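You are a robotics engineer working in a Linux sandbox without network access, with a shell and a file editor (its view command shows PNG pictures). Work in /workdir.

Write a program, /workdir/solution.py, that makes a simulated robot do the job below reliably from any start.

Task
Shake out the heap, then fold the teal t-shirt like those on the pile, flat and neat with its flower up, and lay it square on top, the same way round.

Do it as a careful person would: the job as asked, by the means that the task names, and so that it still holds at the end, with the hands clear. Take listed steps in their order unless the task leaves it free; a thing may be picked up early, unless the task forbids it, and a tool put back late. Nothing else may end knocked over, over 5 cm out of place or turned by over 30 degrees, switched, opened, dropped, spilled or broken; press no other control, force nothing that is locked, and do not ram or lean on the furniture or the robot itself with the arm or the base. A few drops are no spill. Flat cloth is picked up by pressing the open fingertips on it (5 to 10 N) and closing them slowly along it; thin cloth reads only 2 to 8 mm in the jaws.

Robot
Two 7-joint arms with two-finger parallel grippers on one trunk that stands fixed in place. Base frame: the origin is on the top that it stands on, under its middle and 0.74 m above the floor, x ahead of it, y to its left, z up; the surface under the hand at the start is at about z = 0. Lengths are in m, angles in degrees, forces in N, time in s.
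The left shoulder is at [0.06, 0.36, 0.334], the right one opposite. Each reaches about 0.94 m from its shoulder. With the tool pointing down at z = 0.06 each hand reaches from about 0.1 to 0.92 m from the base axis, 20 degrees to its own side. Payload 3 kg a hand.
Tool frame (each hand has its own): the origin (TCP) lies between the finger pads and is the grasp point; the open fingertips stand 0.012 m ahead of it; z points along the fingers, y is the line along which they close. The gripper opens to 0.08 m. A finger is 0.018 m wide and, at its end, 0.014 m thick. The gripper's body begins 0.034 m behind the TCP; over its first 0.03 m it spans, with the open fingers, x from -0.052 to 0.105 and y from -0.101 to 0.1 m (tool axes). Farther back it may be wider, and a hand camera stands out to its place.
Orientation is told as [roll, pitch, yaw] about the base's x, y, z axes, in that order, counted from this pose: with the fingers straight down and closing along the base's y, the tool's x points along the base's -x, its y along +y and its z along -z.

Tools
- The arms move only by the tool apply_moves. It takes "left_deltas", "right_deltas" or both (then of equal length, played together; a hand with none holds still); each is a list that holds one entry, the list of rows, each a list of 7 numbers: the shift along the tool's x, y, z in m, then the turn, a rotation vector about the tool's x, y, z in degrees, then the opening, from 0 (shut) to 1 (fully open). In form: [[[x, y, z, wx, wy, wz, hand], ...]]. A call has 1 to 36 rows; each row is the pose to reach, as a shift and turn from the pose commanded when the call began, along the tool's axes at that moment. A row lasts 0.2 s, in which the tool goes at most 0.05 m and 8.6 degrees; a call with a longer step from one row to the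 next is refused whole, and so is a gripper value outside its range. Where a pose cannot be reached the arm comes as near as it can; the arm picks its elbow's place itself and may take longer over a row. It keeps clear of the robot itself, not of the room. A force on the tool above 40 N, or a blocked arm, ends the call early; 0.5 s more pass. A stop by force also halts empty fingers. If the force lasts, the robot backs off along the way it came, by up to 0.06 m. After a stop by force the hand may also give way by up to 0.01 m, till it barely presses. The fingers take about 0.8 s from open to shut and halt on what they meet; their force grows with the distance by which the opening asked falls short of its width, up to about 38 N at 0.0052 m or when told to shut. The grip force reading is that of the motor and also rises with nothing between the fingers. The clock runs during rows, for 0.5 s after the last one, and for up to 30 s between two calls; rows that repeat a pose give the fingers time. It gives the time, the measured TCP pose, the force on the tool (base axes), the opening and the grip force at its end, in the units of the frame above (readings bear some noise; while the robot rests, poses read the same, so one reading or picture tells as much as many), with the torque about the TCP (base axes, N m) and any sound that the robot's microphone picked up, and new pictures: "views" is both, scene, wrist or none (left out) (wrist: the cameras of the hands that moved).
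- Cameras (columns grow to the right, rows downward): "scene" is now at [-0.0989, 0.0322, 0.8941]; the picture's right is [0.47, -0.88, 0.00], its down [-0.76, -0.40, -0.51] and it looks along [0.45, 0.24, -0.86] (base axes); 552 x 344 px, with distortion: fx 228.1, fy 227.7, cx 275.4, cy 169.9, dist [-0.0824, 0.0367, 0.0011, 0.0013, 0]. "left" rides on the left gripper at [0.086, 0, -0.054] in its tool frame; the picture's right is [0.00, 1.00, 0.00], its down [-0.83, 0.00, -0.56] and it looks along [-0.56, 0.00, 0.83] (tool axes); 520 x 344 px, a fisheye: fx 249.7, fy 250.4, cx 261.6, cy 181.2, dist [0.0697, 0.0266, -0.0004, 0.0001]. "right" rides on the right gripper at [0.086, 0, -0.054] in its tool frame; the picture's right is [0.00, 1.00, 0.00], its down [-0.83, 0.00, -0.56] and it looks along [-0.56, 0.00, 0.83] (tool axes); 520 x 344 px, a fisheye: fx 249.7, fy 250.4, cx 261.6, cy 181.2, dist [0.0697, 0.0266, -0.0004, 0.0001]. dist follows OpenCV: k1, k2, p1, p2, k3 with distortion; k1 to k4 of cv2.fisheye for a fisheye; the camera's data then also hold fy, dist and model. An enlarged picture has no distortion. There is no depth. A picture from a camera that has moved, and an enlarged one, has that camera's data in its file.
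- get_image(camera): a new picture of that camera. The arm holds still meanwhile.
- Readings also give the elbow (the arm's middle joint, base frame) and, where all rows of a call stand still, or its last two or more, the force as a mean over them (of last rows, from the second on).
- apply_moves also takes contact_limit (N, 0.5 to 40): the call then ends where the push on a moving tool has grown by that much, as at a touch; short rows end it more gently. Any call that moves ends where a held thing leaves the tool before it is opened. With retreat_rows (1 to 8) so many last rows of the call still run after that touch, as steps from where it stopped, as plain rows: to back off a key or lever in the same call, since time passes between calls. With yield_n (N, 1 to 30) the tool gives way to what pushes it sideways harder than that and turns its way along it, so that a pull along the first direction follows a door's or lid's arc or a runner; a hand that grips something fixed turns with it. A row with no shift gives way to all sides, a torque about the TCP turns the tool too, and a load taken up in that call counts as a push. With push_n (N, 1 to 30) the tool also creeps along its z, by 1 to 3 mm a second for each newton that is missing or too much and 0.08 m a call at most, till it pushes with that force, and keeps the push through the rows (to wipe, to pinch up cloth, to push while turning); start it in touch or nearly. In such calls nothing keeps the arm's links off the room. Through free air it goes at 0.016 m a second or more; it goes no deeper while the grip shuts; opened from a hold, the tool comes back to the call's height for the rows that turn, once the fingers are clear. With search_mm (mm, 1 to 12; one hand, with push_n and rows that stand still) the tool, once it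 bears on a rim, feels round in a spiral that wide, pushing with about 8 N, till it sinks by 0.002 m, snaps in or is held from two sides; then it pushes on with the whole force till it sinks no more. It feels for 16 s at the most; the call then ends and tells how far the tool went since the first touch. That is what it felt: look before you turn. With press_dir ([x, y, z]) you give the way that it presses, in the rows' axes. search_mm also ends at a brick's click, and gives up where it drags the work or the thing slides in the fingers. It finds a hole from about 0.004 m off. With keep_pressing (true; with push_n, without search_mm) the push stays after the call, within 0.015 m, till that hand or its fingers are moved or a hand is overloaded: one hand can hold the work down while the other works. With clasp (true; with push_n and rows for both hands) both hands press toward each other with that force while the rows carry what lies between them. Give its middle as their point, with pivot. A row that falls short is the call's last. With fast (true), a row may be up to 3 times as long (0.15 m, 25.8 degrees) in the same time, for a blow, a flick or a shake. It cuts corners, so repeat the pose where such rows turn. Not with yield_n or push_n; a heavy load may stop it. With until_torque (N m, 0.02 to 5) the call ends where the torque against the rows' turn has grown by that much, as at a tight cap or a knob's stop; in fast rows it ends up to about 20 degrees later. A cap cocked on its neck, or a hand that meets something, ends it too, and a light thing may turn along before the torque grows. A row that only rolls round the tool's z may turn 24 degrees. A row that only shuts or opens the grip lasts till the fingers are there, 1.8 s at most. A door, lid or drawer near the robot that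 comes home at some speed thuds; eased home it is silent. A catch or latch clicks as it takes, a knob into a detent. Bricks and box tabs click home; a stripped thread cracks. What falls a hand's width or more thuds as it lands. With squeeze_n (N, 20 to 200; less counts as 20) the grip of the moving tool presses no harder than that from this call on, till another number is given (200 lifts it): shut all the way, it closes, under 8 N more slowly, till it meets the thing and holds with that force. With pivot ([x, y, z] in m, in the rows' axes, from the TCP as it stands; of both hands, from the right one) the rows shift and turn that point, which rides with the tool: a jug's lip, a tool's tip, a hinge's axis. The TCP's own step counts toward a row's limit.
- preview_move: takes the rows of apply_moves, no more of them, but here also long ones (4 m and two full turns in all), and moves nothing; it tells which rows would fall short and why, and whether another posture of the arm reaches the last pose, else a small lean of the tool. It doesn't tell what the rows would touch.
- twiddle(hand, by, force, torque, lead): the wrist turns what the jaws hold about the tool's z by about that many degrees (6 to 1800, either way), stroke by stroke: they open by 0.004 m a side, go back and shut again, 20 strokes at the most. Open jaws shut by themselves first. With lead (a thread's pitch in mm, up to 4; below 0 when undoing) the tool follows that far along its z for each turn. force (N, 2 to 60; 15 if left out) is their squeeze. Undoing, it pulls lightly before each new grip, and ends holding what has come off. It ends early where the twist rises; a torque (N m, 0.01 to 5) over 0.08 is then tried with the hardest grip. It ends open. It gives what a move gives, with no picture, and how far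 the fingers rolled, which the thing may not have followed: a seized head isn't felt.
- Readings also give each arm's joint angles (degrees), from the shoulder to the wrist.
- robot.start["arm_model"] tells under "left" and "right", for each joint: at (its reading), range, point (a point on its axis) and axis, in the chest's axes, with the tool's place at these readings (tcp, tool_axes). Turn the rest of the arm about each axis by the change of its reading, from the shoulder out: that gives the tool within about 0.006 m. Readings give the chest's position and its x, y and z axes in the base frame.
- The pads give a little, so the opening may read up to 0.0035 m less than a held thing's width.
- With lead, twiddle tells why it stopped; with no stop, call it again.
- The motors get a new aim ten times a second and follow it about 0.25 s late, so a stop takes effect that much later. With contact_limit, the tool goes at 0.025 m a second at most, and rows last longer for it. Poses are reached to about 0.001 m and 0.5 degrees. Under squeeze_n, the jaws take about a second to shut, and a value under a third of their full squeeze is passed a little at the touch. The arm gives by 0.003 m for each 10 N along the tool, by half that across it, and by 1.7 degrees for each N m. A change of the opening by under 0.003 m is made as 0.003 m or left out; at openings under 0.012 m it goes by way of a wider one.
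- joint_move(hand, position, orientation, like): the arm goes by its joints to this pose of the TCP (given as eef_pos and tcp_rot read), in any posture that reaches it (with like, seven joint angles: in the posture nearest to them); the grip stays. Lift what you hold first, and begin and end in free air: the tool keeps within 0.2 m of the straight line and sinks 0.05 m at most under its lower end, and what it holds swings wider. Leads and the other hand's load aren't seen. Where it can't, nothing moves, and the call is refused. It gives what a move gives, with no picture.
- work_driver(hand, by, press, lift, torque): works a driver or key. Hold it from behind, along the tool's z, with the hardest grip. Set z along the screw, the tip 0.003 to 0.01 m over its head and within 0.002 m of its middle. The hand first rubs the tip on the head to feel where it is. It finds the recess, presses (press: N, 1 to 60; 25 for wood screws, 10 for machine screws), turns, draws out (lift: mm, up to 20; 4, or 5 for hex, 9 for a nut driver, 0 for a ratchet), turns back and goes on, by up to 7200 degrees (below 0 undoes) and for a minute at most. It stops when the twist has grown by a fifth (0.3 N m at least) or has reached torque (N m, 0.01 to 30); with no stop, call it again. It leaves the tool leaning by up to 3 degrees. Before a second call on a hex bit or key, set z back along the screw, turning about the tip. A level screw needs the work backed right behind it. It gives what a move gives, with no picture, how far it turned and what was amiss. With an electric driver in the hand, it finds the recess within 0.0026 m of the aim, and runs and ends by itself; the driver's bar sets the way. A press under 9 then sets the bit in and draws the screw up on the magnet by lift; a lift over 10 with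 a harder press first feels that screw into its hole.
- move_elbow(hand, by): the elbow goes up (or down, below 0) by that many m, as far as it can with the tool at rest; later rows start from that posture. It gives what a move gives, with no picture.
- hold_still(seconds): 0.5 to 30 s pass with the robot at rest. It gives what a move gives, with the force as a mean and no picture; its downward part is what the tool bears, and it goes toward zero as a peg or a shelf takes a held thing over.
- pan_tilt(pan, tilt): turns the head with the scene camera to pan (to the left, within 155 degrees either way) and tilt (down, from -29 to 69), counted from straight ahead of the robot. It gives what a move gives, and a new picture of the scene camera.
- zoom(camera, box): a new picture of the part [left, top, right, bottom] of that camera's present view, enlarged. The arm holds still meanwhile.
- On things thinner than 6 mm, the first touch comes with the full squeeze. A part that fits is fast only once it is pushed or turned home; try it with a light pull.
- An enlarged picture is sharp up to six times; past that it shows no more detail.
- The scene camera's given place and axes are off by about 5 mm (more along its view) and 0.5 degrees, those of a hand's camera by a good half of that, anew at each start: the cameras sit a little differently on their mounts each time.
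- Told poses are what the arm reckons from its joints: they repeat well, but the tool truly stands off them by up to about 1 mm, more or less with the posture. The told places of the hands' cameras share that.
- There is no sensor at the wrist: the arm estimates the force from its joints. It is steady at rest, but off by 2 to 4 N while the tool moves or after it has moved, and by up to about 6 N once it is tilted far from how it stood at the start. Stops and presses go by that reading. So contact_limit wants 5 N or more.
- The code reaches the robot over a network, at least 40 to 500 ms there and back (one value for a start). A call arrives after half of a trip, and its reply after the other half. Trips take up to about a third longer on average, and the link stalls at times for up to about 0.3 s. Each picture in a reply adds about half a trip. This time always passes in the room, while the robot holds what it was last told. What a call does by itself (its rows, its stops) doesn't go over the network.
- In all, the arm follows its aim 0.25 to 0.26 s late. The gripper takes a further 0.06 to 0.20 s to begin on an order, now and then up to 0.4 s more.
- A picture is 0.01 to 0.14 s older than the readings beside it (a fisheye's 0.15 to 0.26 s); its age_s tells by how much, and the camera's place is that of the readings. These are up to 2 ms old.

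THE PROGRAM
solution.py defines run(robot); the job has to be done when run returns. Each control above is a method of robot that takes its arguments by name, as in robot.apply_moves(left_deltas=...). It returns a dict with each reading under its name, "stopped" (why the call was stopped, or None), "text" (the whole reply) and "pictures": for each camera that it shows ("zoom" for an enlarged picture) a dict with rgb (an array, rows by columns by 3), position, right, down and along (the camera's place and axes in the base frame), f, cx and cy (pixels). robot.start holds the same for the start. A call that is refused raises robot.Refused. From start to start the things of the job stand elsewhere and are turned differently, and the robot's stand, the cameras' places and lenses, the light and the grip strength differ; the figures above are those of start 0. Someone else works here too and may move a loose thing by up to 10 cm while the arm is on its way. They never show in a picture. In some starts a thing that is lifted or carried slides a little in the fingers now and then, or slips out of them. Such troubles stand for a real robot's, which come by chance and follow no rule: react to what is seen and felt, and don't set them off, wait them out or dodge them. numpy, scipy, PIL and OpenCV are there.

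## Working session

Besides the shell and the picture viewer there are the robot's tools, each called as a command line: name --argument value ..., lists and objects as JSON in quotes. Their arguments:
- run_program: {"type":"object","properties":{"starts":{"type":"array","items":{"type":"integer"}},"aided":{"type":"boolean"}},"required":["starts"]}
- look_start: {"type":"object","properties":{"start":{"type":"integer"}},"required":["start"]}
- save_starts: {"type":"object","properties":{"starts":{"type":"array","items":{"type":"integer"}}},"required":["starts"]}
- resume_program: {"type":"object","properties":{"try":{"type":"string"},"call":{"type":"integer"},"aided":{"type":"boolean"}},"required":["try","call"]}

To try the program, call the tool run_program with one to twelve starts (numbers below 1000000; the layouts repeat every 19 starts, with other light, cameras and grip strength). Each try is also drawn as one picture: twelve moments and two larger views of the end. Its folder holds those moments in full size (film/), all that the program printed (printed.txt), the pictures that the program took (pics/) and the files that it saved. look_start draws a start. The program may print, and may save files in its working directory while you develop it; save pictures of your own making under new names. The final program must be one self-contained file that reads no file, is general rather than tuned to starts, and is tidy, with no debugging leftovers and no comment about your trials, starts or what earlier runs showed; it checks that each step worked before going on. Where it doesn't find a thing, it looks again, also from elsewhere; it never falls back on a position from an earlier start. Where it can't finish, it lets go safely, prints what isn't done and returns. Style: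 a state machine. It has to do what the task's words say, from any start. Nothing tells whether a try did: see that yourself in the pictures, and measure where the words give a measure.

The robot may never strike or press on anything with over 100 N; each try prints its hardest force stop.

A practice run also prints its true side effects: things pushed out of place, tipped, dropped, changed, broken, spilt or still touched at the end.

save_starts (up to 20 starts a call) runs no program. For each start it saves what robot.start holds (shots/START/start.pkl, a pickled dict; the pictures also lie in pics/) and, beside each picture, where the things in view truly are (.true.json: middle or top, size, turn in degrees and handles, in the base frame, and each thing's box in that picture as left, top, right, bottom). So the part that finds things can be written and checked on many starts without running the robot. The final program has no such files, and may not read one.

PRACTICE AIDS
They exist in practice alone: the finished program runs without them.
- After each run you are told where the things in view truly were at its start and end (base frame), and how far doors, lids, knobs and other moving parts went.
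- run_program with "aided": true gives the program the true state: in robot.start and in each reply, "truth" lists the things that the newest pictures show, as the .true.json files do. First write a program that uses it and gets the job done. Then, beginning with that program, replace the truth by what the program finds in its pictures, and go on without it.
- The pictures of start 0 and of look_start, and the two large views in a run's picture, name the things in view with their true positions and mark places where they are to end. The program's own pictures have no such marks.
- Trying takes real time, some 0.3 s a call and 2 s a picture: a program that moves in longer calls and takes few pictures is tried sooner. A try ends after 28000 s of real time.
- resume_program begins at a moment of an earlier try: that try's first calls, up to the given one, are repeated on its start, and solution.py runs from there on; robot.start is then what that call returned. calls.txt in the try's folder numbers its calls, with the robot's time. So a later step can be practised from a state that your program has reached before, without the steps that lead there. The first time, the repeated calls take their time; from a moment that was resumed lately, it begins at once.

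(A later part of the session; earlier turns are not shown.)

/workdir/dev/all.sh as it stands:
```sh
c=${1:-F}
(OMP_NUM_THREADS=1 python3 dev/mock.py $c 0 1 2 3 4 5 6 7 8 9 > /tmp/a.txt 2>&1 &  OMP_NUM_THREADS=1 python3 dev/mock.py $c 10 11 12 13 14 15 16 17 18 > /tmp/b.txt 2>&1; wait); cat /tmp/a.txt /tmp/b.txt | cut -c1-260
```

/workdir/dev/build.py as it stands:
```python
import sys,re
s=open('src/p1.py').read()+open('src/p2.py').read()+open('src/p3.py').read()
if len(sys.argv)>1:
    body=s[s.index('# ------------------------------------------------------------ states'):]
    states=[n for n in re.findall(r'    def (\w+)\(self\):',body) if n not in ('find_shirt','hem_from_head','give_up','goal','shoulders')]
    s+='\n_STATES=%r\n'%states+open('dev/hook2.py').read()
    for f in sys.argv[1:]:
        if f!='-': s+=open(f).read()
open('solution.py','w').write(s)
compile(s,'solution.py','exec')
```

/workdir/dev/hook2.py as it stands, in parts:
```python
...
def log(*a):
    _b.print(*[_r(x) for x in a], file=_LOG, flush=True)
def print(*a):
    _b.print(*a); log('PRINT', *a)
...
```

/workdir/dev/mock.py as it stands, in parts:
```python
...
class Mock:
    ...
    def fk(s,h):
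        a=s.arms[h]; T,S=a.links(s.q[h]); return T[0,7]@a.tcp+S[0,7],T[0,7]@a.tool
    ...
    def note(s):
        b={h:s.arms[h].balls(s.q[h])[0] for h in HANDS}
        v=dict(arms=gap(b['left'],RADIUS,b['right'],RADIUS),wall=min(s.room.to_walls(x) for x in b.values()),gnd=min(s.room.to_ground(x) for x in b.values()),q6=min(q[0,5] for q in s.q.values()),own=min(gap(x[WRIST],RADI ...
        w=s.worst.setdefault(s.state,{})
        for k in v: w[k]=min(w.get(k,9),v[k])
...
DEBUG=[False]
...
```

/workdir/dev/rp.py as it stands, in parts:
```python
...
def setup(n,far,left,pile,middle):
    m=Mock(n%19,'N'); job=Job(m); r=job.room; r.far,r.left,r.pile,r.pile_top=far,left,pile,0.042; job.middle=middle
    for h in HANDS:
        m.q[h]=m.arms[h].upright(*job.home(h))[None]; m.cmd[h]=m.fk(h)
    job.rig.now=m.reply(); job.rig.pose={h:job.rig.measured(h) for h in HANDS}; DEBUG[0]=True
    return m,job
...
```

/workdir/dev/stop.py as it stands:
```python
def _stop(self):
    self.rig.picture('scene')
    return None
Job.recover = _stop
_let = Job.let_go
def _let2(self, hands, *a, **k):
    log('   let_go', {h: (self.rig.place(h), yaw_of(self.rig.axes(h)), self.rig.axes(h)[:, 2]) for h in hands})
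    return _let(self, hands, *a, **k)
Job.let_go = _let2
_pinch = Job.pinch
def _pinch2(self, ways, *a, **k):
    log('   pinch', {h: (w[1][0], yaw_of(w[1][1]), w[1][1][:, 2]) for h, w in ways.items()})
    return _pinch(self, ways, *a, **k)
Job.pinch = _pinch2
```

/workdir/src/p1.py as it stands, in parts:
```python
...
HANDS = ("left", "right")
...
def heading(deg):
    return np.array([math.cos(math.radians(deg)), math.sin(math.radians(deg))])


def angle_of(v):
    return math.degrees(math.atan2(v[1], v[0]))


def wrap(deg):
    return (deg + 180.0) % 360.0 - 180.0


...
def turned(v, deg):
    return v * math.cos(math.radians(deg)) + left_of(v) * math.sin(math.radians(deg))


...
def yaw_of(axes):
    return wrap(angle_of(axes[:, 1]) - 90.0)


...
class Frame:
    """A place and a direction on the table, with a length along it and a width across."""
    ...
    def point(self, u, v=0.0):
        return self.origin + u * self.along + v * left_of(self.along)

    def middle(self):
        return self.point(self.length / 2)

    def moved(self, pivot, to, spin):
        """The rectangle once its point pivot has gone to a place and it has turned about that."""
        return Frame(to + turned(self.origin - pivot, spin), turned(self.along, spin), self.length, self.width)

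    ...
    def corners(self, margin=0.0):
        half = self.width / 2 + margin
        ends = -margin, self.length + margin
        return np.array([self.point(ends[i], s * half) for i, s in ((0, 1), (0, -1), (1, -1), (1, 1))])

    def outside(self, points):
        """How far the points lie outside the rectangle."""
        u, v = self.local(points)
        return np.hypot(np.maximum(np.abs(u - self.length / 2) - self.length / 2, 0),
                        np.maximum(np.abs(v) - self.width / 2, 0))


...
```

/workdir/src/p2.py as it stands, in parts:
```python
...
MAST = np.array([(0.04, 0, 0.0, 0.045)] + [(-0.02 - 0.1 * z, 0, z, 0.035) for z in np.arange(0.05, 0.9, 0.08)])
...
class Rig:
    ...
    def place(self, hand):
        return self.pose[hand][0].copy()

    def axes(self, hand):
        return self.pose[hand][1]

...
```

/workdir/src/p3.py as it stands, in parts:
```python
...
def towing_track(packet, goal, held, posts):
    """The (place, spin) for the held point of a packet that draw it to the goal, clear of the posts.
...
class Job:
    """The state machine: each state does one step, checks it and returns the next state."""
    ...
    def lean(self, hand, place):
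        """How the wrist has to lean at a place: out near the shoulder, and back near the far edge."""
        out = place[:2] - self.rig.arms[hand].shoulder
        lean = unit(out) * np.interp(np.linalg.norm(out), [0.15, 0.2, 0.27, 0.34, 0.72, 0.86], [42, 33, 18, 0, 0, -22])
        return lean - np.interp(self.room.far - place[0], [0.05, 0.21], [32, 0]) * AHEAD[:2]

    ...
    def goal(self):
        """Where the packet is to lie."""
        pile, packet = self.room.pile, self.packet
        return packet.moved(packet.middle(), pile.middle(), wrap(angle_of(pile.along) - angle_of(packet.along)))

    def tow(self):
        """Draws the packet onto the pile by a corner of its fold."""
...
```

```bash
cd /workdir; cat dev/hook2.py; cat > dev/sv.py <<'E'
def _g(self):
    p=self.room.pile
    log('PILE', p.middle(), angle_of(p.along), p.length, p.width, self.room.pile_top, self.chest, 'far', self.room.far, self.room.left)
    return None
_g.__name__='grab'
Job.grab=_g
_fh=flower_height
def flower_height(*a):
    z=_fh(*a); log('flower_height', z); return z
E
sh dev/all.sh F; python3 dev/build.py dev/stop.py dev/sv.py
```

```text
import time as _time, json as _json, builtins as _b
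_T0 = _time.time()
_call = Rig.call
_LOG = open('log.txt', 'w')
_N = [0]
def _r(x):
    if isinstance(x, (np.ndarray, np.floating, float)): return np.round(x, 3).tolist()
    if isinstance(x, Frame): return 'Frame(%s %.0fdeg %.3fx%.3f)' % (np.round(x.origin, 3).tolist(), angle_of(x.along), x.length, x.width)
    if isinstance(x, dict): return {k: _r(v) for k, v in x.items()}
    if isinstance(x, (list, tuple)): return [_r(v) for v in x]
    return x
def log(*a):
    _b.print(*[_r(x) for x in a], file=_LOG, flush=True)
def print(*a):
    _b.print(*a); log('PRINT', *a)
def _traced(self, tool, **o):
    r = _call(self, tool, **o)
    _N[0] += 1
    if 'left_eef_pos' in r and tool not in ('get_image', 'pan_tilt'):
        f = lambda v: ' '.join('%.3f' % x for x in v)
        g = lambda v: ' '.join('%.0f' % x for x in v)
        notes = [l[:420] for l in r['text'].split('\n') if any(w in l for w in ('leant', 'stopped', 'short', 'sound', 'thud', 'could not', 'near as', 'reach', 'slower', 'longer'))]
        n = len((o.get('left_deltas') or o.get('right_deltas') or [[]])[0])
        log('#%d %s n=%d t=%.1f w=%.0f' % (_N[0], tool[:5], n, r['t'], _time.time() - _T0),
              *['| %s %s F %s w %.4f q %s' % (h[0], f(r[h + '_eef_pos']), ' '.join('%.1f' % x for x in r[h + '_contact_force']), r[h + '_gripper_width'], g(r[h + '_joint angles'])) for h in HANDS if h + '_deltas' in o or o.get('hand') == h], *(['!!'] + notes if notes else []))
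    t = [t for t in r.get('truth') or [] if t['name'] == 'teal t-shirt']
    if t and r.get('pictures'):
        log('#%d TRUE' % _N[0], _json.dumps({k: v for k, v in t[0].items() if k not in ('name', 'box', 'boxes', 'centre')}, separators=(',', ':')))
    return r
Rig.call = _traced
def _state(name):
    f = getattr(Job, name)
    def g(self):
        log('STATE', name, 'after call', _N[0], 'wall %.0f' % (_time.time() - _T0))
        return f(self)
    g.__name__ = name
    setattr(Job, name, g)
for _n in _STATES: _state(_n)
def _logged(name, show=lambda a, r: r):
    f = globals()[name]
    def g(*a, **k):
        r = f(*a, **k); log('  ', name, show(a, r)); return r
    globals()[name] = g
_logged('table_edges'); _logged('flower_height'); _logged('lowest_tip')
_af = as_folded
def as_folded(p):
    r = _af(p)
    if p.pic.get('model') == 'fisheye': log('   as_folded', r, p.flower(), p.flower_area * 1e4, p.area)
    return r
_logged('open_hem', lambda a, r: (r, r and a[0].seam(r)))
_ab = as_body
def as_body(patch, toward, reach):
    r = _ab(patch, toward, reach)
    if reach > 0.17: log('   as_body', r, 'flower', patch.flower_area * 1e4, 'area', patch.area)
    return r
   release tow [('left', [0.096, 0.666, 0.074], 8, 46)]
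0 F turned 4 7 ok t=271 calls=137 middle=0.00 top=0.042 {'arms': (0.023, 'fold_side'), 'wall': (0.017, 'fold_side'), 'q6': (9.0, 'survey'), 'gnd': (0.011, 'fold_half'), 'own': (0.056, 'fold_side')}
   release tow [('left', [0.171, 0.609, 0.074], 33, 31)]
1 F turned 4 8 ok t=270 calls=139 middle=0.00 top=0.042 {'arms': (0.025, 'fold_side'), 'wall': (0.02, 'fold_side'), 'q6': (9.0, 'survey'), 'gnd': (0.011, 'fold_half'), 'own': (0.068, 'fold_side')}
   release tow [('left', [0.122, 0.588, 0.074], 51, 31)]
2 F turned 4 5 ok t=269 calls=135 middle=0.00 top=0.042 {'arms': (0.019, 'spread_by_hem'), 'wall': (0.021, 'fold_side'), 'q6': (5.226, 'spread_by_hem'), 'gnd': (0.011, 'fold_half'), 'own': (0.062, 'fold_side')}
   release tow [('left', [0.102, 0.652, 0.074], 15, 22)]
3 F turned 4 8 ok t=271 calls=139 middle=0.00 top=0.042 {'arms': (0.018, 'fold_side'), 'wall': (0.021, 'fold_side'), 'q6': (6.384, 'spread_by_hem'), 'gnd': (0.011, 'fold_half'), 'own': (0.081, 'turn_over')}
   release tow [('left', [0.039, 0.662, 0.074], 15, 46)]
4 F turned 4 6 ok t=278 calls=142 middle=0.00 top=0.042 {'arms': (0.02, 'fold_side'), 'wall': (0.019, 'spread_by_hem'), 'q6': (6.891, 'fold_side'), 'gnd': (0.017, 'fold_side'), 'own': (0.05, 'fold_side')}
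   release tow [('left', [0.148, 0.603, 0.074], 42, 27)]
5 F turned 4 8 ok t=272 calls=140 middle=0.00 top=0.042 {'arms': (0.024, 'fold_side'), 'wall': (0.02, 'fold_half'), 'q6': (9.0, 'survey'), 'gnd': (0.011, 'fold_half'), 'own': (0.068, 'fold_side')}
   release tow [('left', [0.106, 0.251, 0.074], -100, 52)]
6 F turned 4 7 ok t=279 calls=142 middle=-0.15 top=0.042 {'arms': (0.02, 'spread_by_hem'), 'wall': (0.01, 'survey'), 'q6': (7.653, 'spread_by_hem'), 'gnd': (0.007, 'fold_side'), 'own': (0.037, 'tow')}
   release tow [('left', [0.083, 0.187, 0.074], -57, 36)]
7 F turned 4 10 ok t=285 calls=147 middle=-0.19 top=0.042 {'arms': (0.018, 'spread_by_hem'), 'wall': (0.016, 'survey'), 'q6': (5.052, 'fold_side'), 'gnd': (0.015, 'fold_side'), 'own': (0.045, 'fold_side')}
   release tow [('left', [0.082, 0.64, 0.074], 9, 23)]
8 F turned 4 7 ok t=278 calls=140 middle=0.00 top=0.042 {'arms': (0.018, 'spread_by_hem'), 'wall': (-0.008, 'survey'), 'q6': (4.355, 'spread_by_hem'), 'gnd': (0.017, 'fold_side'), 'own': (0.05, 'fold_side')}
   release tow [('left', [0.158, 0.298, 0.074], -11, 55)]
9 F turned 4 7 ok t=276 calls=140 middle=-0.14 top=0.042 {'arms': (0.021, 'spread_by_hem'), 'wall': (0.017, 'fold_side'), 'q6': (6.583, 'spread_by_hem'), 'gnd': (0.005, 'spread_by_sleeves'), 'own': (0.029, 'tow')}
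   release tow [('left', [0.158, 0.248, 0.074], -15, 48)]
10 F turned 4 6 ok t=275 calls=140 middle=-0.20 top=0.042 {'arms': (0.027, 'fold_side'), 'wall': (0.011, 'survey'), 'q6': (8.467, 'fold_side'), 'gnd': (0.005, 'fold_side'), 'own': (0.046, 'turn_over')}
   release tow [('left', [0.162, 0.61, 0.074], 38, 31)]
11 F turned 4 9 ok t=271 calls=139 middle=0.00 top=0.042 {'arms': (0.018, 'fold_side'), 'wall': (0.021, 'fold_side'), 'q6': (9.0, 'survey'), 'gnd': (0.011, 'fold_half'), 'own': (0.075, 'turn_over')}
   release tow [('left', [0.14, 0.232, 0.074], -90, 48)]
12 F turned 4 8 ok t=275 calls=141 middle=-0.15 top=0.042 {'arms': (0.02, 'fold_side'), 'wall': (0.017, 'fold_side'), 'q6': (2.943, 'fold_side'), 'gnd': (0.005, 'turn_over'), 'own': (0.022, 'fold_side')}
   release tow [('left', [0.095, 0.651, 0.074], 21, 22)]
13 F turned 4 9 ok t=273 calls=140 middle=0.00 top=0.042 {'arms': (0.024, 'fold_side'), 'wall': (0.02, 'fold_side'), 'q6': (9.0, 'survey'), 'gnd': (0.011, 'fold_half'), 'own': (0.068, 'fold_side')}
   release tow [('left', [0.139, 0.228, 0.074], -97, 46)]
14 F turned 4 6 ok t=278 calls=140 middle=-0.16 top=0.042 {'arms': (0.017, 'turn_over'), 'wall': (0.015, 'survey'), 'q6': (7.552, 'spread_by_hem'), 'gnd': (0.005, 'turn_over'), 'own': (0.056, 'tow')}
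15 F TROUBLE in tow there is no room to bring the packet to the pile ['tow:1478']
   release tow [('left', [0.13, 0.208, 0.074], -102, 46)]
16 F turned 4 2 ok t=265 calls=134 middle=-0.19 top=0.042 {'arms': (0.02, 'fold_side'), 'wall': (0.017, 'fold_side'), 'q6': (8.233, 'spread_by_hem'), 'gnd': (0.006, 'fold_side'), 'own': (0.059, 'turn_over')}
   release tow [('left', [0.08, 0.664, 0.074], 17, 31)]
17 F turned 4 8 ok t=274 calls=140 middle=0.00 top=0.042 {'arms': (0.032, 'fold_half'), 'wall': (0.016, 'survey'), 'q6': (7.554, 'spread_by_hem'), 'gnd': (0.017, 'spread_by_hem'), 'own': (0.059, 'turn_over')}
   release tow [('left', [0.18, 0.615, 0.074], 28, 31)]
18 F turned 4 7 ok t=270 calls=138 middle=0.00 top=0.042 {'arms': (0.023, 'fold_side'), 'wall': (0.017, 'fold_side'), 'q6': (5.243, 'spread_by_hem'), 'gnd': (0.011, 'fold_half'), 'own': (0.056, 'fold_side')}
```

```bash
cd /workdir; python3 dev/mock.py Nv 15 | cut -c1-330 | tail -22; python3 - <<'E'
import sys
sys.argv=['x']
exec(open('dev/mock.py').read().split("if __name__")[0])
for n in (8,6,10,15):
    m=Mock(n,'N'); m.state='s'; m.note(); print(n,m.worst, m.pile.middle(), angle_of(m.pile.along), m.fk('left')[0], m.fk('right')[0])
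E
```

```text
spread_by_hem cpu 1.1 sim 24 {'miss': -0.002, 'arms': 0.035, 'wall': 0.026, 'gnd': 0.018, 'q6': 7.614, 'own': 0.115}
check_flat cpu 0.3 sim 5 {'miss': -0.001, 'arms': 0.066, 'wall': 0.158, 'gnd': 0.395, 'q6': 9.0, 'own': 0.193}
   release fold_side [('left', [0.262, -0.034, 0.025], -168, 10), ('right', [0.552, -0.045, 0.025], -12, 20)]
fold_side cpu 0.9 sim 23 {'miss': -0.002, 'arms': 0.037, 'wall': 0.022, 'gnd': 0.017, 'q6': 9.0, 'own': 0.12}
   release fold_side [('left', [0.552, 0.032, 0.025], 12, 20), ('right', [0.263, 0.025, 0.025], 180, 10)]
fold_side cpu 0.9 sim 24 {'miss': -0.002, 'arms': 0.037, 'wall': 0.017, 'gnd': 0.017, 'q6': 9.0, 'own': 0.118}
   release fold_half [('left', [0.464, 0.074, 0.036], -106, 27), ('right', [0.464, -0.078, 0.036], -39, 33)]
fold_half cpu 1.4 sim 20 {'miss': -0.001, 'arms': 0.029, 'wall': 0.02, 'gnd': 0.021, 'q6': 9.0, 'own': 0.072}
check_packet cpu 0.6 sim 8 {'miss': -0.001, 'arms': 0.112, 'wall': 0.065, 'gnd': 0.275, 'q6': 9.0, 'own': 0.079}
   why unreachable 379
   why left ok 0 / 450 best -0.02 cost 43.5 {'wall': (-0.02, 34), 'own': (0.0, 19), 'mast': (0.144, 14), 'gnd': (-0.004, 27)} of 35 [0.306 0.073 0.019]
   why unreachable 450
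   why right ok 0 / 450 best -8.981 cost 34.5 {'wall': (0.019, 10), 'own': (0.176, 2), 'mast': (0.188, 18), 'gnd': (0.057, 12)} of 35 [0.306 0.073 0.02 ]
   why unreachable 379
   why left ok 0 / 450 best -0.013 cost 46.0 {'wall': (-0.001, 34), 'own': (-0.013, 19), 'mast': (0.163, 11), 'gnd': (0.028, 26)} of 35 [0.306 0.073 0.02 ]
   why unreachable 450
   why right ok 0 / 450 best -8.971 cost 48.5 {'wall': (0.044, 10), 'own': (0.175, 2), 'mast': (0.2, 15), 'gnd': (0.057, 12)} of 35 [0.306 0.073 0.02 ]
   why unreachable 379
   why left ok 0 / 450 best -0.004 cost 53.5 {'wall': (0.044, 9), 'own': (0.004, 25), 'mast': (0.202, 14), 'gnd': (0.011, 25)} of 35 [0.306 0.073 0.02 ]
   why unreachable 450
   why right ok 0 / 450 best -8.971 cost 48.5 {'wall': (0.044, 10), 'own': (0.175, 2), 'mast': (0.2, 15), 'gnd': (0.057, 12)} of 35 [0.306 0.073 0.02 ]
15 N TROUBLE in tow there is no room to bring the packet to the pile ['tow:1478']
8 {'s': {'arms': np.float64(0.28987973307432213), 'wall': np.float64(-0.04339320488487074), 'gnd': np.float64(0.33928484837553596), 'q6': 9, 'own': np.float64(0.2544265288022483)}} [0.181 0.567] 4.0 [0.44833461 0.49995115 0.33845281] [0.6364308  0.01480072 0.34171645]
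6 {'s': {'arms': np.float64(0.14931735522445283), 'wall': np.float64(-0.0013826711868951506), 'gnd': np.float64(0.3382087695672107), 'q6': 9, 'own': np.float64(0.3525128961034078)}} [0.19255454 0.16648733] -7.427116394042996 [ 0.606225   -0.01809748  0.30321681] [ 0.69446465 -0.36041009  0.30408085]
10 {'s': {'arms': np.float64(0.2385437944406626), 'wall': np.float64(0.06766514913370392), 'gnd': np.float64(0.30620901856482163), 'q6': 9, 'own': np.float64(0.22794499905134857)}} [0.21733059 0.14263686] -20.61020660400393 [ 0.58929472 -0.10020197  0.27131553] [ 0.41168694 -0.50840255  0.36294679]
15 {'s': {'arms': np.float64(0.27801233082463656), 'wall': np.float64(0.10844327333892435), 'gnd': np.float64(0.37481407592830496), 'q6': 9, 'own': np.float64(0.24891918480954406)}} [0.107 0.573] -31.0 [0.43019719 0.52054818 0.36083102] [0.48471111 0.02405711 0.35175676]
```

```bash
cd /workdir; cat dev/rp.py; cat > dev/fzt.py <<'E'
"""fuzz the tow"""
exec(open('dev/rp.py').read())
def trial(seed):
    g=np.random.default_rng(seed); n=seed%19; m=Mock(n,'N'); J=float(sys.argv[3])
    pile=m.pile.moved(m.pile.middle(),m.pile.middle()+J*g.uniform(-.03,.03,2),J*g.uniform(-10,10))
    m,job=setup(n,m.far+g.uniform(-.005,.005),m.left,pile,min(0,pile.corners()[:,1].min()-.215)); DEBUG[0]=V
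    x=np.clip(job.room.far-0.085,.57,.68)-0.27+g.uniform(-0.015,0.025)
    p=job.packet=Frame(np.array([x,job.middle+g.uniform(-.02,.02)]),heading(g.uniform(-5,5)),0.218,0.183)
    job.corner=(0.003,0.089); m.state='tow'; out=[]; orig=job.let_go
    def let_go(hands,*a,**k):
        out.append([(h,np.round(job.rig.place(h),2).tolist(),round(yaw_of(job.rig.axes(h))),round(math.degrees(math.acos(min(1,-job.rig.axes(h)[2,2]))))) for h in hands]); orig(hands,*a,**k)
    job.let_go=let_go; t=time.time()
    try:
        job.tow(); print(seed,n,'ok',out,{k:round(float(min(w[k] for w in m.worst.values())),3) for k in ('own','wall','gnd')},'cpu %.1f'%(time.time()-t))
    except Trouble as e: print(seed,n,'TROUBLE',e,pile.middle().round(3),round(angle_of(pile.along)),out)
V=len(sys.argv)>4
if __name__=='__main__':
  for seed in range(int(sys.argv[1]),int(sys.argv[2])): trial(seed)
E
(OMP_NUM_THREADS=1 python3 dev/fzt.py 0 38 1 > /tmp/a.txt 2>&1 & OMP_NUM_THREADS=1 python3 dev/fzt.py 38 76 1 > /tmp/b.txt 2>&1; wait); cat /tmp/a.txt /tmp/b.txt | sort -k2 -n
```

```text
"""replay a planning step with a real picture"""
exec(open('dev/mock.py').read().split("if __name__")[0])
sys.path.insert(0,'dev'); from cam import load
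def setup(n,far,left,pile,middle):
    m=Mock(n%19,'N'); job=Job(m); r=job.room; r.far,r.left,r.pile,r.pile_top=far,left,pile,0.042; job.middle=middle
    for h in HANDS:
        m.q[h]=m.arms[h].upright(*job.home(h))[None]; m.cmd[h]=m.fk(h)
    job.rig.now=m.reply(); job.rig.pose={h:job.rig.measured(h) for h in HANDS}; DEBUG[0]=True
    return m,job
def patch_of(job,f,z=0.006): 
    pic=load(f)
    for k in ('position','right','down','along'): pic[k]=np.array(pic[k])
    return patches(pic,z,job.room.bounds(),job.room.pile)[0]
0 0 ok [[('left', [0.12, 0.66, 0.07], 19, 34)]] {'own': 0.064, 'wall': 0.026, 'gnd': 0.028} cpu 1.8
19 0 ok [[('left', [0.1, 0.7, 0.07], 3, 46)]] {'own': 0.091, 'wall': 0.021, 'gnd': 0.027} cpu 1.8
38 0 ok [[('left', [0.09, 0.65, 0.07], 12, 46)]] {'own': 0.099, 'wall': 0.05, 'gnd': 0.027} cpu 1.9
57 0 ok [[('left', [0.09, 0.66, 0.07], 15, 21)]] {'own': 0.113, 'wall': 0.048, 'gnd': 0.041} cpu 1.7
1 1 ok [[('left', [0.18, 0.65, 0.07], 26, 31)]] {'own': 0.127, 'wall': 0.043, 'gnd': 0.025} cpu 1.6
20 1 ok [[('left', [0.17, 0.62, 0.07], 26, 38)]] {'own': 0.122, 'wall': 0.042, 'gnd': 0.028} cpu 1.7
39 1 ok [[('left', [0.18, 0.62, 0.07], 26, 31)]] {'own': 0.112, 'wall': 0.068, 'gnd': 0.03} cpu 1.6
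58 1 ok [[('left', [0.17, 0.64, 0.07], 28, 31)]] {'own': 0.118, 'wall': 0.045, 'gnd': 0.026} cpu 1.6
2 2 ok [[('left', [0.1, 0.57, 0.07], 40, 45)]] {'own': 0.08, 'wall': 0.036, 'gnd': 0.034} cpu 1.7
21 2 ok [[('left', [0.13, 0.59, 0.07], 37, 29)]] {'own': 0.103, 'wall': 0.066, 'gnd': 0.049} cpu 1.9
40 2 ok [[('left', [0.13, 0.59, 0.07], 42, 30)]] {'own': 0.1, 'wall': 0.056, 'gnd': 0.049} cpu 1.8
59 2 ok [[('left', [0.14, 0.62, 0.07], 43, 31)]] {'own': 0.097, 'wall': 0.037, 'gnd': 0.041} cpu 1.7
22 3 ok [[('left', [0.11, 0.65, 0.07], 7, 46)]] {'own': 0.096, 'wall': 0.067, 'gnd': 0.027} cpu 1.6
3 3 ok [[('left', [0.06, 0.63, 0.07], 41, 31)]] {'own': 0.087, 'wall': 0.035, 'gnd': 0.027} cpu 2.1
41 3 ok [[('left', [0.14, 0.68, 0.07], 8, 18)]] {'own': 0.12, 'wall': 0.036, 'gnd': 0.046} cpu 1.8
60 3 ok [[('left', [0.1, 0.64, 0.07], 27, 37)]] {'own': 0.08, 'wall': 0.021, 'gnd': 0.029} cpu 2.0
23 4 ok [[('left', [0.06, 0.68, 0.07], 8, 46)]] {'own': 0.086, 'wall': 0.032, 'gnd': 0.027} cpu 1.9
4 4 ok [[('left', [0.05, 0.65, 0.07], 25, 31)]] {'own': 0.096, 'wall': 0.045, 'gnd': 0.041} cpu 2.0
42 4 ok [[('left', [0.04, 0.65, 0.07], 22, 31)]] {'own': 0.093, 'wall': 0.051, 'gnd': 0.041} cpu 2.0
61 4 ok [[('left', [0.03, 0.68, 0.07], 19, 32)]] {'own': 0.089, 'wall': 0.02, 'gnd': 0.03} cpu 2.0
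24 5 ok [[('left', [0.13, 0.6, 0.07], 43, 28)]] {'own': 0.113, 'wall': 0.048, 'gnd': 0.049} cpu 1.8
43 5 ok [[('left', [0.16, 0.6, 0.07], 32, 27)]] {'own': 0.118, 'wall': 0.061, 'gnd': 0.049} cpu 2.0
5 5 ok [[('left', [0.16, 0.62, 0.07], 41, 24)]] {'own': 0.141, 'wall': 0.028, 'gnd': 0.049} cpu 2.0
62 5 ok [[('left', [0.15, 0.61, 0.07], 47, 27)]] {'own': 0.126, 'wall': 0.028, 'gnd': 0.049} cpu 2.1
25 6 ok [[('left', [0.09, 0.23, 0.07], -106, 52)]] {'own': 0.047, 'wall': 0.051, 'gnd': 0.018} cpu 3.6
44 6 ok [[('left', [0.08, 0.24, 0.07], -103, 54)]] {'own': 0.033, 'wall': 0.053, 'gnd': 0.021} cpu 3.3
6 6 ok [[('left', [0.11, 0.25, 0.07], -83, 55)]] {'own': 0.032, 'wall': 0.053, 'gnd': 0.02} cpu 3.1
63 6 TROUBLE there is no room to bring the packet to the pile [0.196 0.196] -13 []
26 7 ok [[('left', [0.09, 0.19, 0.07], -66, 36)]] {'own': 0.049, 'wall': 0.048, 'gnd': 0.042} cpu 1.5
45 7 ok [[('left', [0.08, 0.18, 0.07], -74, 35)]] {'own': 0.053, 'wall': 0.041, 'gnd': 0.028} cpu 1.8
64 7 ok [[('left', [0.12, 0.21, 0.07], -69, 42)]] {'own': 0.043, 'wall': 0.053, 'gnd': 0.035} cpu 1.9
7 7 ok [[('left', [0.08, 0.21, 0.07], -72, 51)]] {'own': 0.061, 'wall': 0.042, 'gnd': 0.024} cpu 1.9
27 8 ok [[('left', [0.1, 0.64, 0.07], 22, 23)]] {'own': 0.116, 'wall': 0.047, 'gnd': 0.044} cpu 1.9
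46 8 ok [[('left', [0.11, 0.62, 0.07], 26, 25)]] {'own': 0.107, 'wall': 0.047, 'gnd': 0.045} cpu 1.9
65 8 ok [[('left', [0.06, 0.65, 0.07], 26, 31)]] {'own': 0.113, 'wall': 0.043, 'gnd': 0.041} cpu 1.9
8 8 ok [[('left', [0.07, 0.68, 0.07], 26, 19)]] {'own': 0.118, 'wall': 0.029, 'gnd': 0.049} cpu 1.9
28 9 ok [[('left', [0.17, 0.32, 0.07], -5, 56)]] {'own': 0.028, 'wall': 0.053, 'gnd': 0.021} cpu 3.1
47 9 ok [[('left', [0.17, 0.32, 0.07], -10, 51)]] {'own': 0.021, 'wall': 0.053, 'gnd': 0.029} cpu 1.7
66 9 ok [[('left', [0.2, 0.32, 0.07], -17, 52)]] {'own': 0.047, 'wall': 0.053, 'gnd': 0.03} cpu 1.6
9 9 ok [[('left', [0.18, 0.29, 0.07], -8, 49)]] {'own': 0.036, 'wall': 0.053, 'gnd': 0.029} cpu 1.7
10 10 ok [[('left', [0.17, 0.23, 0.07], -9, 45)]] {'own': 0.073, 'wall': 0.053, 'gnd': 0.033} cpu 1.7
29 10 ok [[('left', [0.13, 0.25, 0.07], -36, 50)]] {'own': 0.027, 'wall': 0.053, 'gnd': 0.021} cpu 1.5
48 10 ok [[('left', [0.14, 0.26, 0.07], -93, 46)]] {'own': 0.039, 'wall': 0.053, 'gnd': 0.03} cpu 1.7
67 10 ok [[('left', [0.15, 0.23, 0.07], -93, 47)]] {'own': 0.058, 'wall': 0.053, 'gnd': 0.031} cpu 1.6
11 11 ok [[('left', [0.13, 0.61, 0.07], 40, 31)]] {'own': 0.091, 'wall': 0.055, 'gnd': 0.041} cpu 1.9
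30 11 ok [[('left', [0.16, 0.62, 0.07], 30, 31)]] {'own': 0.099, 'wall': 0.064, 'gnd': 0.026} cpu 1.6
49 11 ok [[('left', [0.16, 0.62, 0.07], 36, 31)]] {'own': 0.106, 'wall': 0.051, 'gnd': 0.041} cpu 1.9
68 11 ok [[('left', [0.15, 0.63, 0.07], 41, 31)]] {'own': 0.107, 'wall': 0.034, 'gnd': 0.041} cpu 1.7
12 12 ok [[('left', [0.13, 0.27, 0.07], -72, 54)]] {'own': 0.025, 'wall': 0.053, 'gnd': 0.021} cpu 3.0
31 12 ok [[('left', [0.16, 0.2, 0.07], -85, 47)]] {'own': 0.085, 'wall': 0.054, 'gnd': 0.029} cpu 1.8
50 12 ok [[('left', [0.15, 0.25, 0.07], -88, 46)]] {'own': 0.045, 'wall': 0.053, 'gnd': 0.031} cpu 1.7
69 12 ok [[('left', [0.14, 0.23, 0.07], -102, 46)]] {'own': 0.031, 'wall': 0.043, 'gnd': 0.025} cpu 1.6
13 13 ok [[('left', [0.11, 0.66, 0.07], 27, 21)]] {'own': 0.137, 'wall': 0.036, 'gnd': 0.049} cpu 1.7
32 13 ok [[('left', [0.08, 0.66, 0.07], 18, 21)]] {'own': 0.114, 'wall': 0.044, 'gnd': 0.041} cpu 1.8
51 13 ok [[('left', [0.13, 0.65, 0.07], 35, 31)]] {'own': 0.099, 'wall': 0.026, 'gnd': 0.041} cpu 1.8
70 13 ok [[('left', [0.09, 0.67, 0.07], 17, 20)]] {'own': 0.125, 'wall': 0.037, 'gnd': 0.045} cpu 1.7
14 14 ok [[('left', [0.15, 0.22, 0.07], -93, 46)]] {'own': 0.068, 'wall': 0.053, 'gnd': 0.032} cpu 1.6
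33 14 ok [[('left', [0.12, 0.22, 0.07], -109, 46)]] {'own': 0.034, 'wall': 0.039, 'gnd': 0.029} cpu 1.4
52 14 ok [[('left', [0.14, 0.24, 0.07], -97, 46)]] {'own': 0.053, 'wall': 0.053, 'gnd': 0.031} cpu 1.5
71 14 ok [[('left', [0.12, 0.22, 0.07], -93, 49)]] {'own': 0.046, 'wall': 0.053, 'gnd': 0.029} cpu 1.5
15 15 TROUBLE there is no room to bring the packet to the pile [0.119 0.592] -34 []
34 15 TROUBLE there is no room to bring the packet to the pile [0.077 0.595] -36 []
53 15 TROUBLE there is no room to bring the packet to the pile [0.078 0.586] -34 []
72 15 TROUBLE there is no room to bring the packet to the pile [0.127 0.543] -36 []
16 16 ok [[('left', [0.15, 0.22, 0.07], -9, 44)]] {'own': 0.062, 'wall': 0.053, 'gnd': 0.034} cpu 1.4
35 16 ok [[('left', [0.11, 0.2, 0.07], -110, 46)]] {'own': 0.049, 'wall': 0.051, 'gnd': 0.021} cpu 1.6
54 16 ok [[('left', [0.13, 0.22, 0.07], -110, 45)]] {'own': 0.042, 'wall': 0.043, 'gnd': 0.032} cpu 1.7
73 16 ok [[('left', [0.14, 0.21, 0.07], -106, 44)]] {'own': 0.058, 'wall': 0.053, 'gnd': 0.033} cpu 1.6
17 17 ok [[('left', [0.09, 0.64, 0.07], 38, 31)]] {'own': 0.104, 'wall': 0.027, 'gnd': 0.041} cpu 1.8
36 17 ok [[('left', [0.05, 0.65, 0.07], 25, 31)]] {'own': 0.096, 'wall': 0.049, 'gnd': 0.041} cpu 2.0
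55 17 ok [[('left', [0.11, 0.69, 0.07], -9, 17)]] {'own': 0.089, 'wall': 0.033, 'gnd': 0.039} cpu 2.0
74 17 ok [[('left', [0.09, 0.66, 0.07], 21, 21)]] {'own': 0.123, 'wall': 0.042, 'gnd': 0.046} cpu 2.0
18 18 ok [[('left', [0.18, 0.64, 0.07], 24, 31)]] {'own': 0.116, 'wall': 0.06, 'gnd': 0.02} cpu 1.5
37 18 ok [[('left', [0.21, 0.64, 0.07], 19, 31)]] {'own': 0.129, 'wall': 0.068, 'gnd': 0.021} cpu 1.7
56 18 ok [[('left', [0.18, 0.58, 0.07], 40, 42)]] {'own': 0.116, 'wall': 0.046, 'gnd': 0.037} cpu 1.7
75 18 ok [[('left', [0.16, 0.59, 0.07], 33, 41)]] {'own': 0.109, 'wall': 0.042, 'gnd': 0.034} cpu 1.9
```

```bash
cd /workdir; cat > /tmp/t.py <<'E'
exec(open('dev/rp.py').read())
n=15; m=Mock(n,'N'); m,job=setup(n,m.far,m.left,m.pile,0.0)
p=job.packet=Frame(np.array([0.295,0.]),heading(0),0.218,0.183); job.corner=(0.003,0.089)
rig=job.rig; packet=p; diagonal=turned(packet.along,-45); spot=packet.point(*job.corner)+0.017*diagonal
posts = np.array([rig.arms[h].shoulder for h in HANDS] + [MAST[0, :2]])
tr=towing_track(packet,job.goal(),spot-0.006*diagonal,posts)
for pl,sp in tr: print(pl.round(3),round(sp), round(np.linalg.norm(pl-posts[0]),3), job.lean('left',pl).round(), round(packet.moved(spot,pl,sp).outside(posts).min(),3))
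E
python3 /tmp/t.py
```

```text
[0.272 0.13 ] -4 0.312 [ 5. -5.] 0.206
[0.242 0.181] -9 0.256 [ 15. -15.] 0.163
[0.217 0.233] -13 0.202 [ 25. -21.] 0.143
[0.194 0.285] -17 0.154 [ 36. -20.] 0.136
[0.174 0.339] -20 0.117 [41. -8.] 0.1
[0.157 0.393] -24 0.102 [40. 14.] 0.06
[0.141 0.448] -27 0.119 [28. 31.] 0.018
[0.125 0.504] -29 0.158 [17. 37.] 0.0
[0.111 0.561] -31 0.208 [ 8. 30.] 0.03
[0.088 0.627] -31 0.269 [ 2. 18.] 0.075
[0.065 0.693] -31 0.333 [0. 2.] 0.12
```

```bash
cd /workdir; ls -t runs | head -60 | tr '\n' ' '; echo; cat dev/s8p.py; echo ------; cat dev/tw.py | head -40; echo ------; cat dev/tw2.py | head -60; echo -----; cat dev/model.py | head -20; cat dev/tc.py
```

```text
031_start47 031_start45 031_start49 031_start44 031_start40 031_start42 030_start8 029_start8 028_start7 028_start15 028_start0 028_start14 028_start2 028_start10 027_start8 026_start8 025_start8 024_start8 023_start8 022_start8 021_start8 020_start8 019_start3 019_start8 019_start1 019_start6 018_start3 017_start3 016_start3 015_start3 014_start3 012_start2 012_start12 011_start3 010_start3 009_start3 008_start3 007_start3 006_start3 006_start4 006_start8 006_start10 006_start5 006_start12 006_start6 006_start11 006_start17 006_start7 006_start2 006_start0 005_start10 005_start6 005_start3 005_start0 004_start6 003_start6 002_start1 
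_init = Job.__init__
def _init2(self, robot):
    robot.start.setdefault('arm_model', _MODEL)
    _init(self, robot)
Job.__init__ = _init2
def _setup(self):
    r = self.room
    r.far, r.left, r.pile, r.pile_top = 0.645, 0.84, Frame(np.array([0.072, 0.563]), heading(4), 0.217, 0.180), 0.042
    self.middle = 0.0
    self.shirt = Frame(np.array([0.57, 0.0]), -AHEAD[:2])
    self.packet = Frame(np.array([0.29, 0.01]), AHEAD[:2], 0.21)
    return self.check_packet
Job.survey = _setup
------
import sys
exec(open('src/p1.py').read()+open('src/p2.py').read()+open('src/p3.py').read())
np.set_printoptions(precision=3,suppress=True,linewidth=200)
posts=np.array([[.06,.36],[.06,-.36],[.04,0]])
def sim(packet,u,v,places,L):
    g=packet.point(u,v); d=unit(g-packet.middle()); a=g-L*d; a0=angle_of(d); P=np.vstack([g]+places); out=[]
    for p,q in zip(P,P[1:]):
        for s in np.linspace(0,1,30)[1:]:
            x=p+s*(q-p); a=x-L*unit(x-a)
        out.append(packet.moved(g,q,wrap(angle_of(q-a)-a0)))
    return out
im=np.full((900,1600,3),255,np.uint8)
for n,(packet,pile) in enumerate(((Frame(np.array([0.323,0.042]),heading(-10),0.205,0.193),Frame(np.array([.075,.563]),heading(3),.21,.174)),(Frame(np.array([0.316,0.023]),heading(-3),0.21,0.185),Frame(np.array([.075,.561]),heading(4),.21,.174)))):
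    goal=packet.moved(packet.middle(), pile.middle(), wrap(angle_of(pile.along) - angle_of(packet.along)))
    v=packet.width/2-0.02
    c,track=towing_track(packet,goal,0.018,v,posts)
    print(c,np.array([[*p,s] for p,s in track]).T)
    print('directions',np.array([angle_of(b[0]-a[0]) for a,b in zip(track,track[1:])]))
    for L in (0.1,0.14,0.18,0.22): print(L,angle_of(sim(packet,0.018,v,[p for p,_ in track],L)[-1].along))
    px=lambda P:np.rint(np.array([800*n+780-np.asarray(P)[...,1]*1000*0.9-90,750-np.asarray(P)[...,0]*1000]).T).astype(np.int32)
    for f in sim(packet,0.018,v,[p for p,_ in track],0.18): cv2.polylines(im,[px(f.corners())],True,(200,150,0))
    cv2.polylines(im,[px(pile.corners())],True,(0,0,0),2); cv2.polylines(im,[px([p for p,_ in track])],False,(0,0,255),2)
    cv2.polylines(im,[px([[0.383, 0.796], [0.329, 0.661], [0.391, 0.526], [0.528, 0.707]])],True,(200,0,200),2)
    cv2.circle(im,tuple(px(posts[0]).tolist()),80,(0,0,0))
cv2.imwrite('pics/m.png',im)
------
import sys,glob,json
sys.path.insert(0,'dev')
from cam import load
exec(open('src/p1.py').read()+open('src/p2.py').read())
np.set_printoptions(precision=3,suppress=True,linewidth=200)
T={157:([[0.255,0.372],[0.427,0.272],[0.519,0.459],[0.35,0.521]],[0.362,0.516]),159:([[0.232,0.376],[0.43,0.346],[0.442,0.555],[0.266,0.541]],[0.281,0.541]),161:([[0.196,0.385],[0.394,0.408],[0.34,0.606],[0.179,0.55]],[0.194,0.556]),163:([[0.135,0.428],[0.331,0.439],[0.3,0.636],[0.126,0.594]],[0.139,0.601]),165:([[0.076,0.462],[0.276,0.465],[0.25,0.674],[0.072,0.639]],[0.085,0.645])}
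C0=np.array([[0.288,-0.085],[0.487,-0.09],[0.493,0.104],[0.305,0.112]]); F0=np.array([0.358,0.006])
b=Room(0.645,0.84).bounds()
f=sorted(glob.glob('runs/027_start8/pics/*_left.png'))[0]; print(f,patches(load(f),0.02,b)[0].flowers())
for k,(C,g) in T.items():
    C=np.array(C); a=(C0-C0.mean(0))@[1,1j]; c=(C-C.mean(0))@[1,1j]; r=np.sum(c*a.conj()); sp=np.angle(r,deg=True)
    print(k,'true spin %.1f'%sp,'flower',C.mean(0)+turned(F0-C0.mean(0),sp))
    pic=load(f'runs/027_start8/pics/{k}_right.png')
    for z in (0.03,0.05,0.065):
        print('   ',z,[(m,round(s,1),round(wrap(angle_of(g-m)-angle_of([0.318-0.358,0.096-0.006])),1)) for p in patches(pic,z,b) for m,s in p.flowers()])
-----

_MODEL={'left': {'at': [-14.09, -29.87, -1.03, 146.25, -0.49, 63.62, -14.73], 'range': [[-164.0, 164.0], [-99.0, 99.0], [-164.0, 164.0], [6.0, 174.0], [-164.0, 164.0], [-33.0, 179.0], [-209.0, 119.0]], 'point': [[0.06, 0.36, 0.0], [0.06, 0.36, 0.0], [-0.0926, 0.3217, 0.2741], [-0.0236, 0.3405, 0.3151], [0.3443, 0.4382, 0.2184], [0.3443, 0.4382, 0.2184], [0.4294, 0.4605, 0.1114]], 'axis': [[0.0, 0.0, -1.0], [-0.2435, 0.9699, 0.0], [0.483, 0.1213, -0.8672], [-0.2586, 0.9659, -0.009], [-0.8664, -0.2279, 0.4444], [-0.255, 0.967, -0.0013], [-0.0003, 0.0013, 1.0]], 'slides': [False, False, False, False, False, False, False], 'tcp': [0.4295, 0.4603, 0.0114], 'tool_axes': [[-1.0, -0.0007, -0.0003], [-0.0007, 1.0, -0.0013], [0.0003, -0.0013, -1.0]]}, 'right': {'at': [34.8, 6.98, 4.65, 103.92, -0.61, 69.09, 39.56], 'range': [[-164.0, 164.0], [-99.0, 99.0], [-164.0, 164.0], [6.0, 174.0], [-164.0, 164.0], [-33.0, 179.0], [-209.0, 119.0]], 'point': [[0.06, -0.36, 0.0], [0.06, -0.36, 0.0], [0.0915, -0.3381, 0.3137], [0.1547, -0.286, 0.3037], [0.4543, -0.0391, 0.244], [0.4543, -0.0391, 0.244], [0.5221,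 0.0171, 0.137]], 'axis': [[0.0, 0.0, 1.0], [-0.5707, 0.8212, 0.0], [0.0998, 0.0693, 0.9926], [-0.6349, 0.7725, 0.0099], [0.7196, 0.596, -0.3563], [-0.6379, 0.7701, -0.0001], [0.0005, 0.0003, -1.0]], 'slides': [False, False, False, False, False, False, False], 'tcp': [0.5221, 0.0171, 0.037], 'tool_axes': [[-1.0, -0.0013, -0.0005], [-0.0013, 1.0, 0.0003], [0.0005, 0.0003, -1.0]]}}
# top views centred on given points: tc.py file:x,y,z ...
import sys; sys.path.insert(0,'dev')
from cam import *
ims=[]
for a in sys.argv[1:]:
    f,c=a.split(':'); c=[float(v) for v in c.split(',')]; x,y,z=c[:3]; r=c[3] if len(c)>3 else 0.165
    im=topview(load(f),x-r,x+r,y-r,y+r,r/275,z,True)[:550,:550,::-1].astype(np.float32)
    im=np.clip(255*(im/np.percentile(im,99))**0.9,0,255).astype(np.uint8).copy(); im=cv2.resize(im,(550,550))
    cv2.putText(im,f.replace('runs/','').replace('pics/',''),(3,im.shape[0]-6),0,.45,(0,255,255),1); ims.append(im)
n=min(3,len(ims))
while len(ims)%n: ims.append(ims[0]*0)
cv2.imwrite('pics/m.png',np.vstack([np.hstack(ims[i:i+n]) for i in range(0,len(ims),n)]))
```

```bash
cd /workdir; cat > /tmp/t.py <<'E'
exec(open('dev/rp.py').read())
for n in range(19):
    m=Mock(n,'N'); m,job=setup(n,m.far,m.left,m.pile,min(0,m.pile.corners()[:,1].min()-.215))
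    x=np.clip(job.room.far-0.085,.57,.68)-0.265
    p=job.packet=Frame(np.array([x,job.middle]),heading(0),0.218,0.183); job.corner=(0.003,0.089)
    rig=job.rig; packet=p; diagonal=turned(packet.along,-45); spot=packet.point(*job.corner)+0.017*diagonal
    posts = np.array([rig.arms[h].shoulder for h in HANDS] + [MAST[0, :2]])
    out=[]
    for s in (spot-0.006*diagonal, packet.point(0.008,0.04), packet.point(0.008,0)):
        tr=towing_track(packet,job.goal(),s,posts)
        P=np.array([s]+[p for p,_ in tr]); sp=np.array([0]+[p for _,p in tr]); b=angle_of(s-packet.middle())
        st=max(abs(wrap(angle_of(d)-b-(a+c)/2)) for d,a,c in zip(np.diff(P,axis=0),sp,sp[1:]))
        out.append((np.min([packet.moved(s,pl,sp).outside(posts) for pl,sp in tr],0).round(3).tolist(), round(st)))
    print(n,m.pile.middle().round(3),round(angle_of(m.pile.along)),out)
E
python3 /tmp/t.py
```

```text
0 [0.163 0.562] -17 [([0.069, 0.433, 0.249], 21), ([0.101, 0.437, 0.253], 46), ([0.132, 0.446, 0.26], 62)]
1 [0.249 0.513] -12 [([0.107, 0.442, 0.272], 40), ([0.107, 0.454, 0.288], 58), ([0.107, 0.501, 0.304], 69)]
2 [0.226 0.519] 6 [([0.088, 0.458, 0.298], 49), ([0.088, 0.471, 0.285], 60), ([0.088, 0.48, 0.273], 67)]
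3 [0.182 0.556] -10 [([0.084, 0.44, 0.257], 31), ([0.106, 0.447, 0.279], 51), ([0.123, 0.461, 0.265], 64)]
4 [0.12  0.566] -10 [([0.054, 0.394, 0.173], 33), ([0.1, 0.4, 0.181], 46), ([0.122, 0.417, 0.178], 66)]
5 [0.259 0.552] 15 [([0.139, 0.487, 0.314], 58), ([0.139, 0.514, 0.316], 64), ([0.139, 0.505, 0.325], 70)]
6 [0.193 0.166] -7 [([0.096, 0.316, 0.089], 5), ([0.096, 0.335, 0.096], 53), ([0.096, 0.345, 0.096], 69)]
7 [0.2   0.149] 18 [([0.153, 0.33, 0.09], 38), ([0.153, 0.359, 0.09], 67), ([0.153, 0.383, 0.09], 72)]
8 [0.181 0.567] 4 [([0.101, 0.418, 0.207], 51), ([0.11, 0.433, 0.196], 60), ([0.11, 0.425, 0.188], 67)]
9 [0.224 0.196] -17 [([0.097, 0.321, 0.123], 14), ([0.097, 0.342, 0.145], 51), ([0.097, 0.353, 0.15], 71)]
10 [0.217 0.143] -21 [([0.128, 0.277, 0.09], 14), ([0.128, 0.307, 0.105], 42), ([0.128, 0.314, 0.105], 69)]
11 [0.248 0.52 ] -7 [([0.107, 0.447, 0.283], 43), ([0.107, 0.46, 0.287], 59), ([0.107, 0.476, 0.276], 68)]
12 [0.246 0.17 ] 6 [([0.13, 0.345, 0.127], 35), ([0.13, 0.36, 0.127], 68), ([0.13, 0.372, 0.127], 74)]
13 [0.183 0.562] -5 [([0.091, 0.444, 0.269], 35), ([0.113, 0.454, 0.278], 52), ([0.12, 0.467, 0.265], 63)]
14 [0.235 0.152] -2 [([0.133, 0.338, 0.105], 29), ([0.133, 0.344, 0.105], 63), ([0.133, 0.357, 0.105], 72)]
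15 [0.107 0.573] -31 [([0.0, 0.374, 0.149], 12), ([0.064, 0.382, 0.158], 37), ([0.115, 0.396, 0.174], 59)]
16 [0.22  0.123] -6 [([0.148, 0.304, 0.076], 18), ([0.148, 0.315, 0.076], 52), ([0.148, 0.328, 0.076], 72)]
17 [0.161 0.569] -8 [([0.091, 0.403, 0.199], 36), ([0.107, 0.417, 0.193], 57), ([0.13, 0.422, 0.184], 67)]
18 [0.25  0.513] -17 [([0.105, 0.438, 0.267], 32), ([0.114, 0.447, 0.284], 56), ([0.114, 0.461, 0.273], 68)]
```

```bash
cd /workdir; for r in 028_start15 028_start0 028_start2 028_start7; do echo == $r; grep -E "STATE|PRINT" runs/$r/log.txt | cut -c1-100 | tail -8; done; ls runs/031_start40/pics | tail -8; ls shots/15/pics
```

```text
== 028_start15
STATE check_flat after call 137 wall 2995
STATE fold_side after call 140 wall 3004
STATE fold_side after call 150 wall 3115
STATE fold_half after call 160 wall 3231
STATE check_packet after call 168 wall 3370
STATE tow after call 174 wall 3383
PRINT tow: a hand did not get to its place
PRINT The shirt lies folded on the pile.
== 028_start0
STATE check_flat after call 119 wall 2531
STATE spread_by_hem after call 122 wall 2540
STATE lay_face_down after call 129 wall 2833
STATE check_flat after call 136 wall 2993
STATE spread_by_hem after call 139 wall 3000
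STATE spread_by_sleeves after call 139 wall 3000
PRINT spread_by_sleeves: there is no room to pinch the sleeves
PRINT The shirt lies folded on the pile.
== 028_start2
STATE fold_side after call 73 wall 1049
STATE fold_side after call 85 wall 1246
STATE fold_half after call 95 wall 1479
STATE check_packet after call 103 wall 1763
STATE tow after call 109 wall 1779
STATE check_stack after call 116 wall 2267
PRINT check_stack: the packet did not keep its shape
PRINT The shirt lies folded on the pile.
== 028_start7
STATE fold_side after call 173 wall 3408
STATE fold_side after call 184 wall 3506
STATE fold_half after call 196 wall 3592
STATE check_packet after call 204 wall 3735
STATE tow after call 210 wall 3750
STATE check_stack after call 217 wall 3874
PRINT check_stack: the packet did not keep its shape
PRINT The shirt lies folded on the pile.
126_right.json
126_right.png
129_left.json
129_left.png
142_left.json
142_left.png
144_scene.json
144_scene.png
000_left.json
000_left.png
000_left.true.json
000_right.json
000_right.png
000_right.true.json
000_scene.json
000_scene.png
000_scene.true.json
```

```bash
cd /workdir; f=$(ls runs/028_start15/pics/*_left.png | head -1); g=$(ls runs/031_start40/pics/*_left.png | tail -1); echo $f $g; python3 dev/tc.py $f:0.1,0.47,0.01,0.25 $g:0.1,0.47,0.01,0.25 shots/15/pics/000_scene.png:0.1,0.47,0.01,0.25
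```

```text
runs/028_start15/pics/000_left.png runs/031_start40/pics/142_left.png
```

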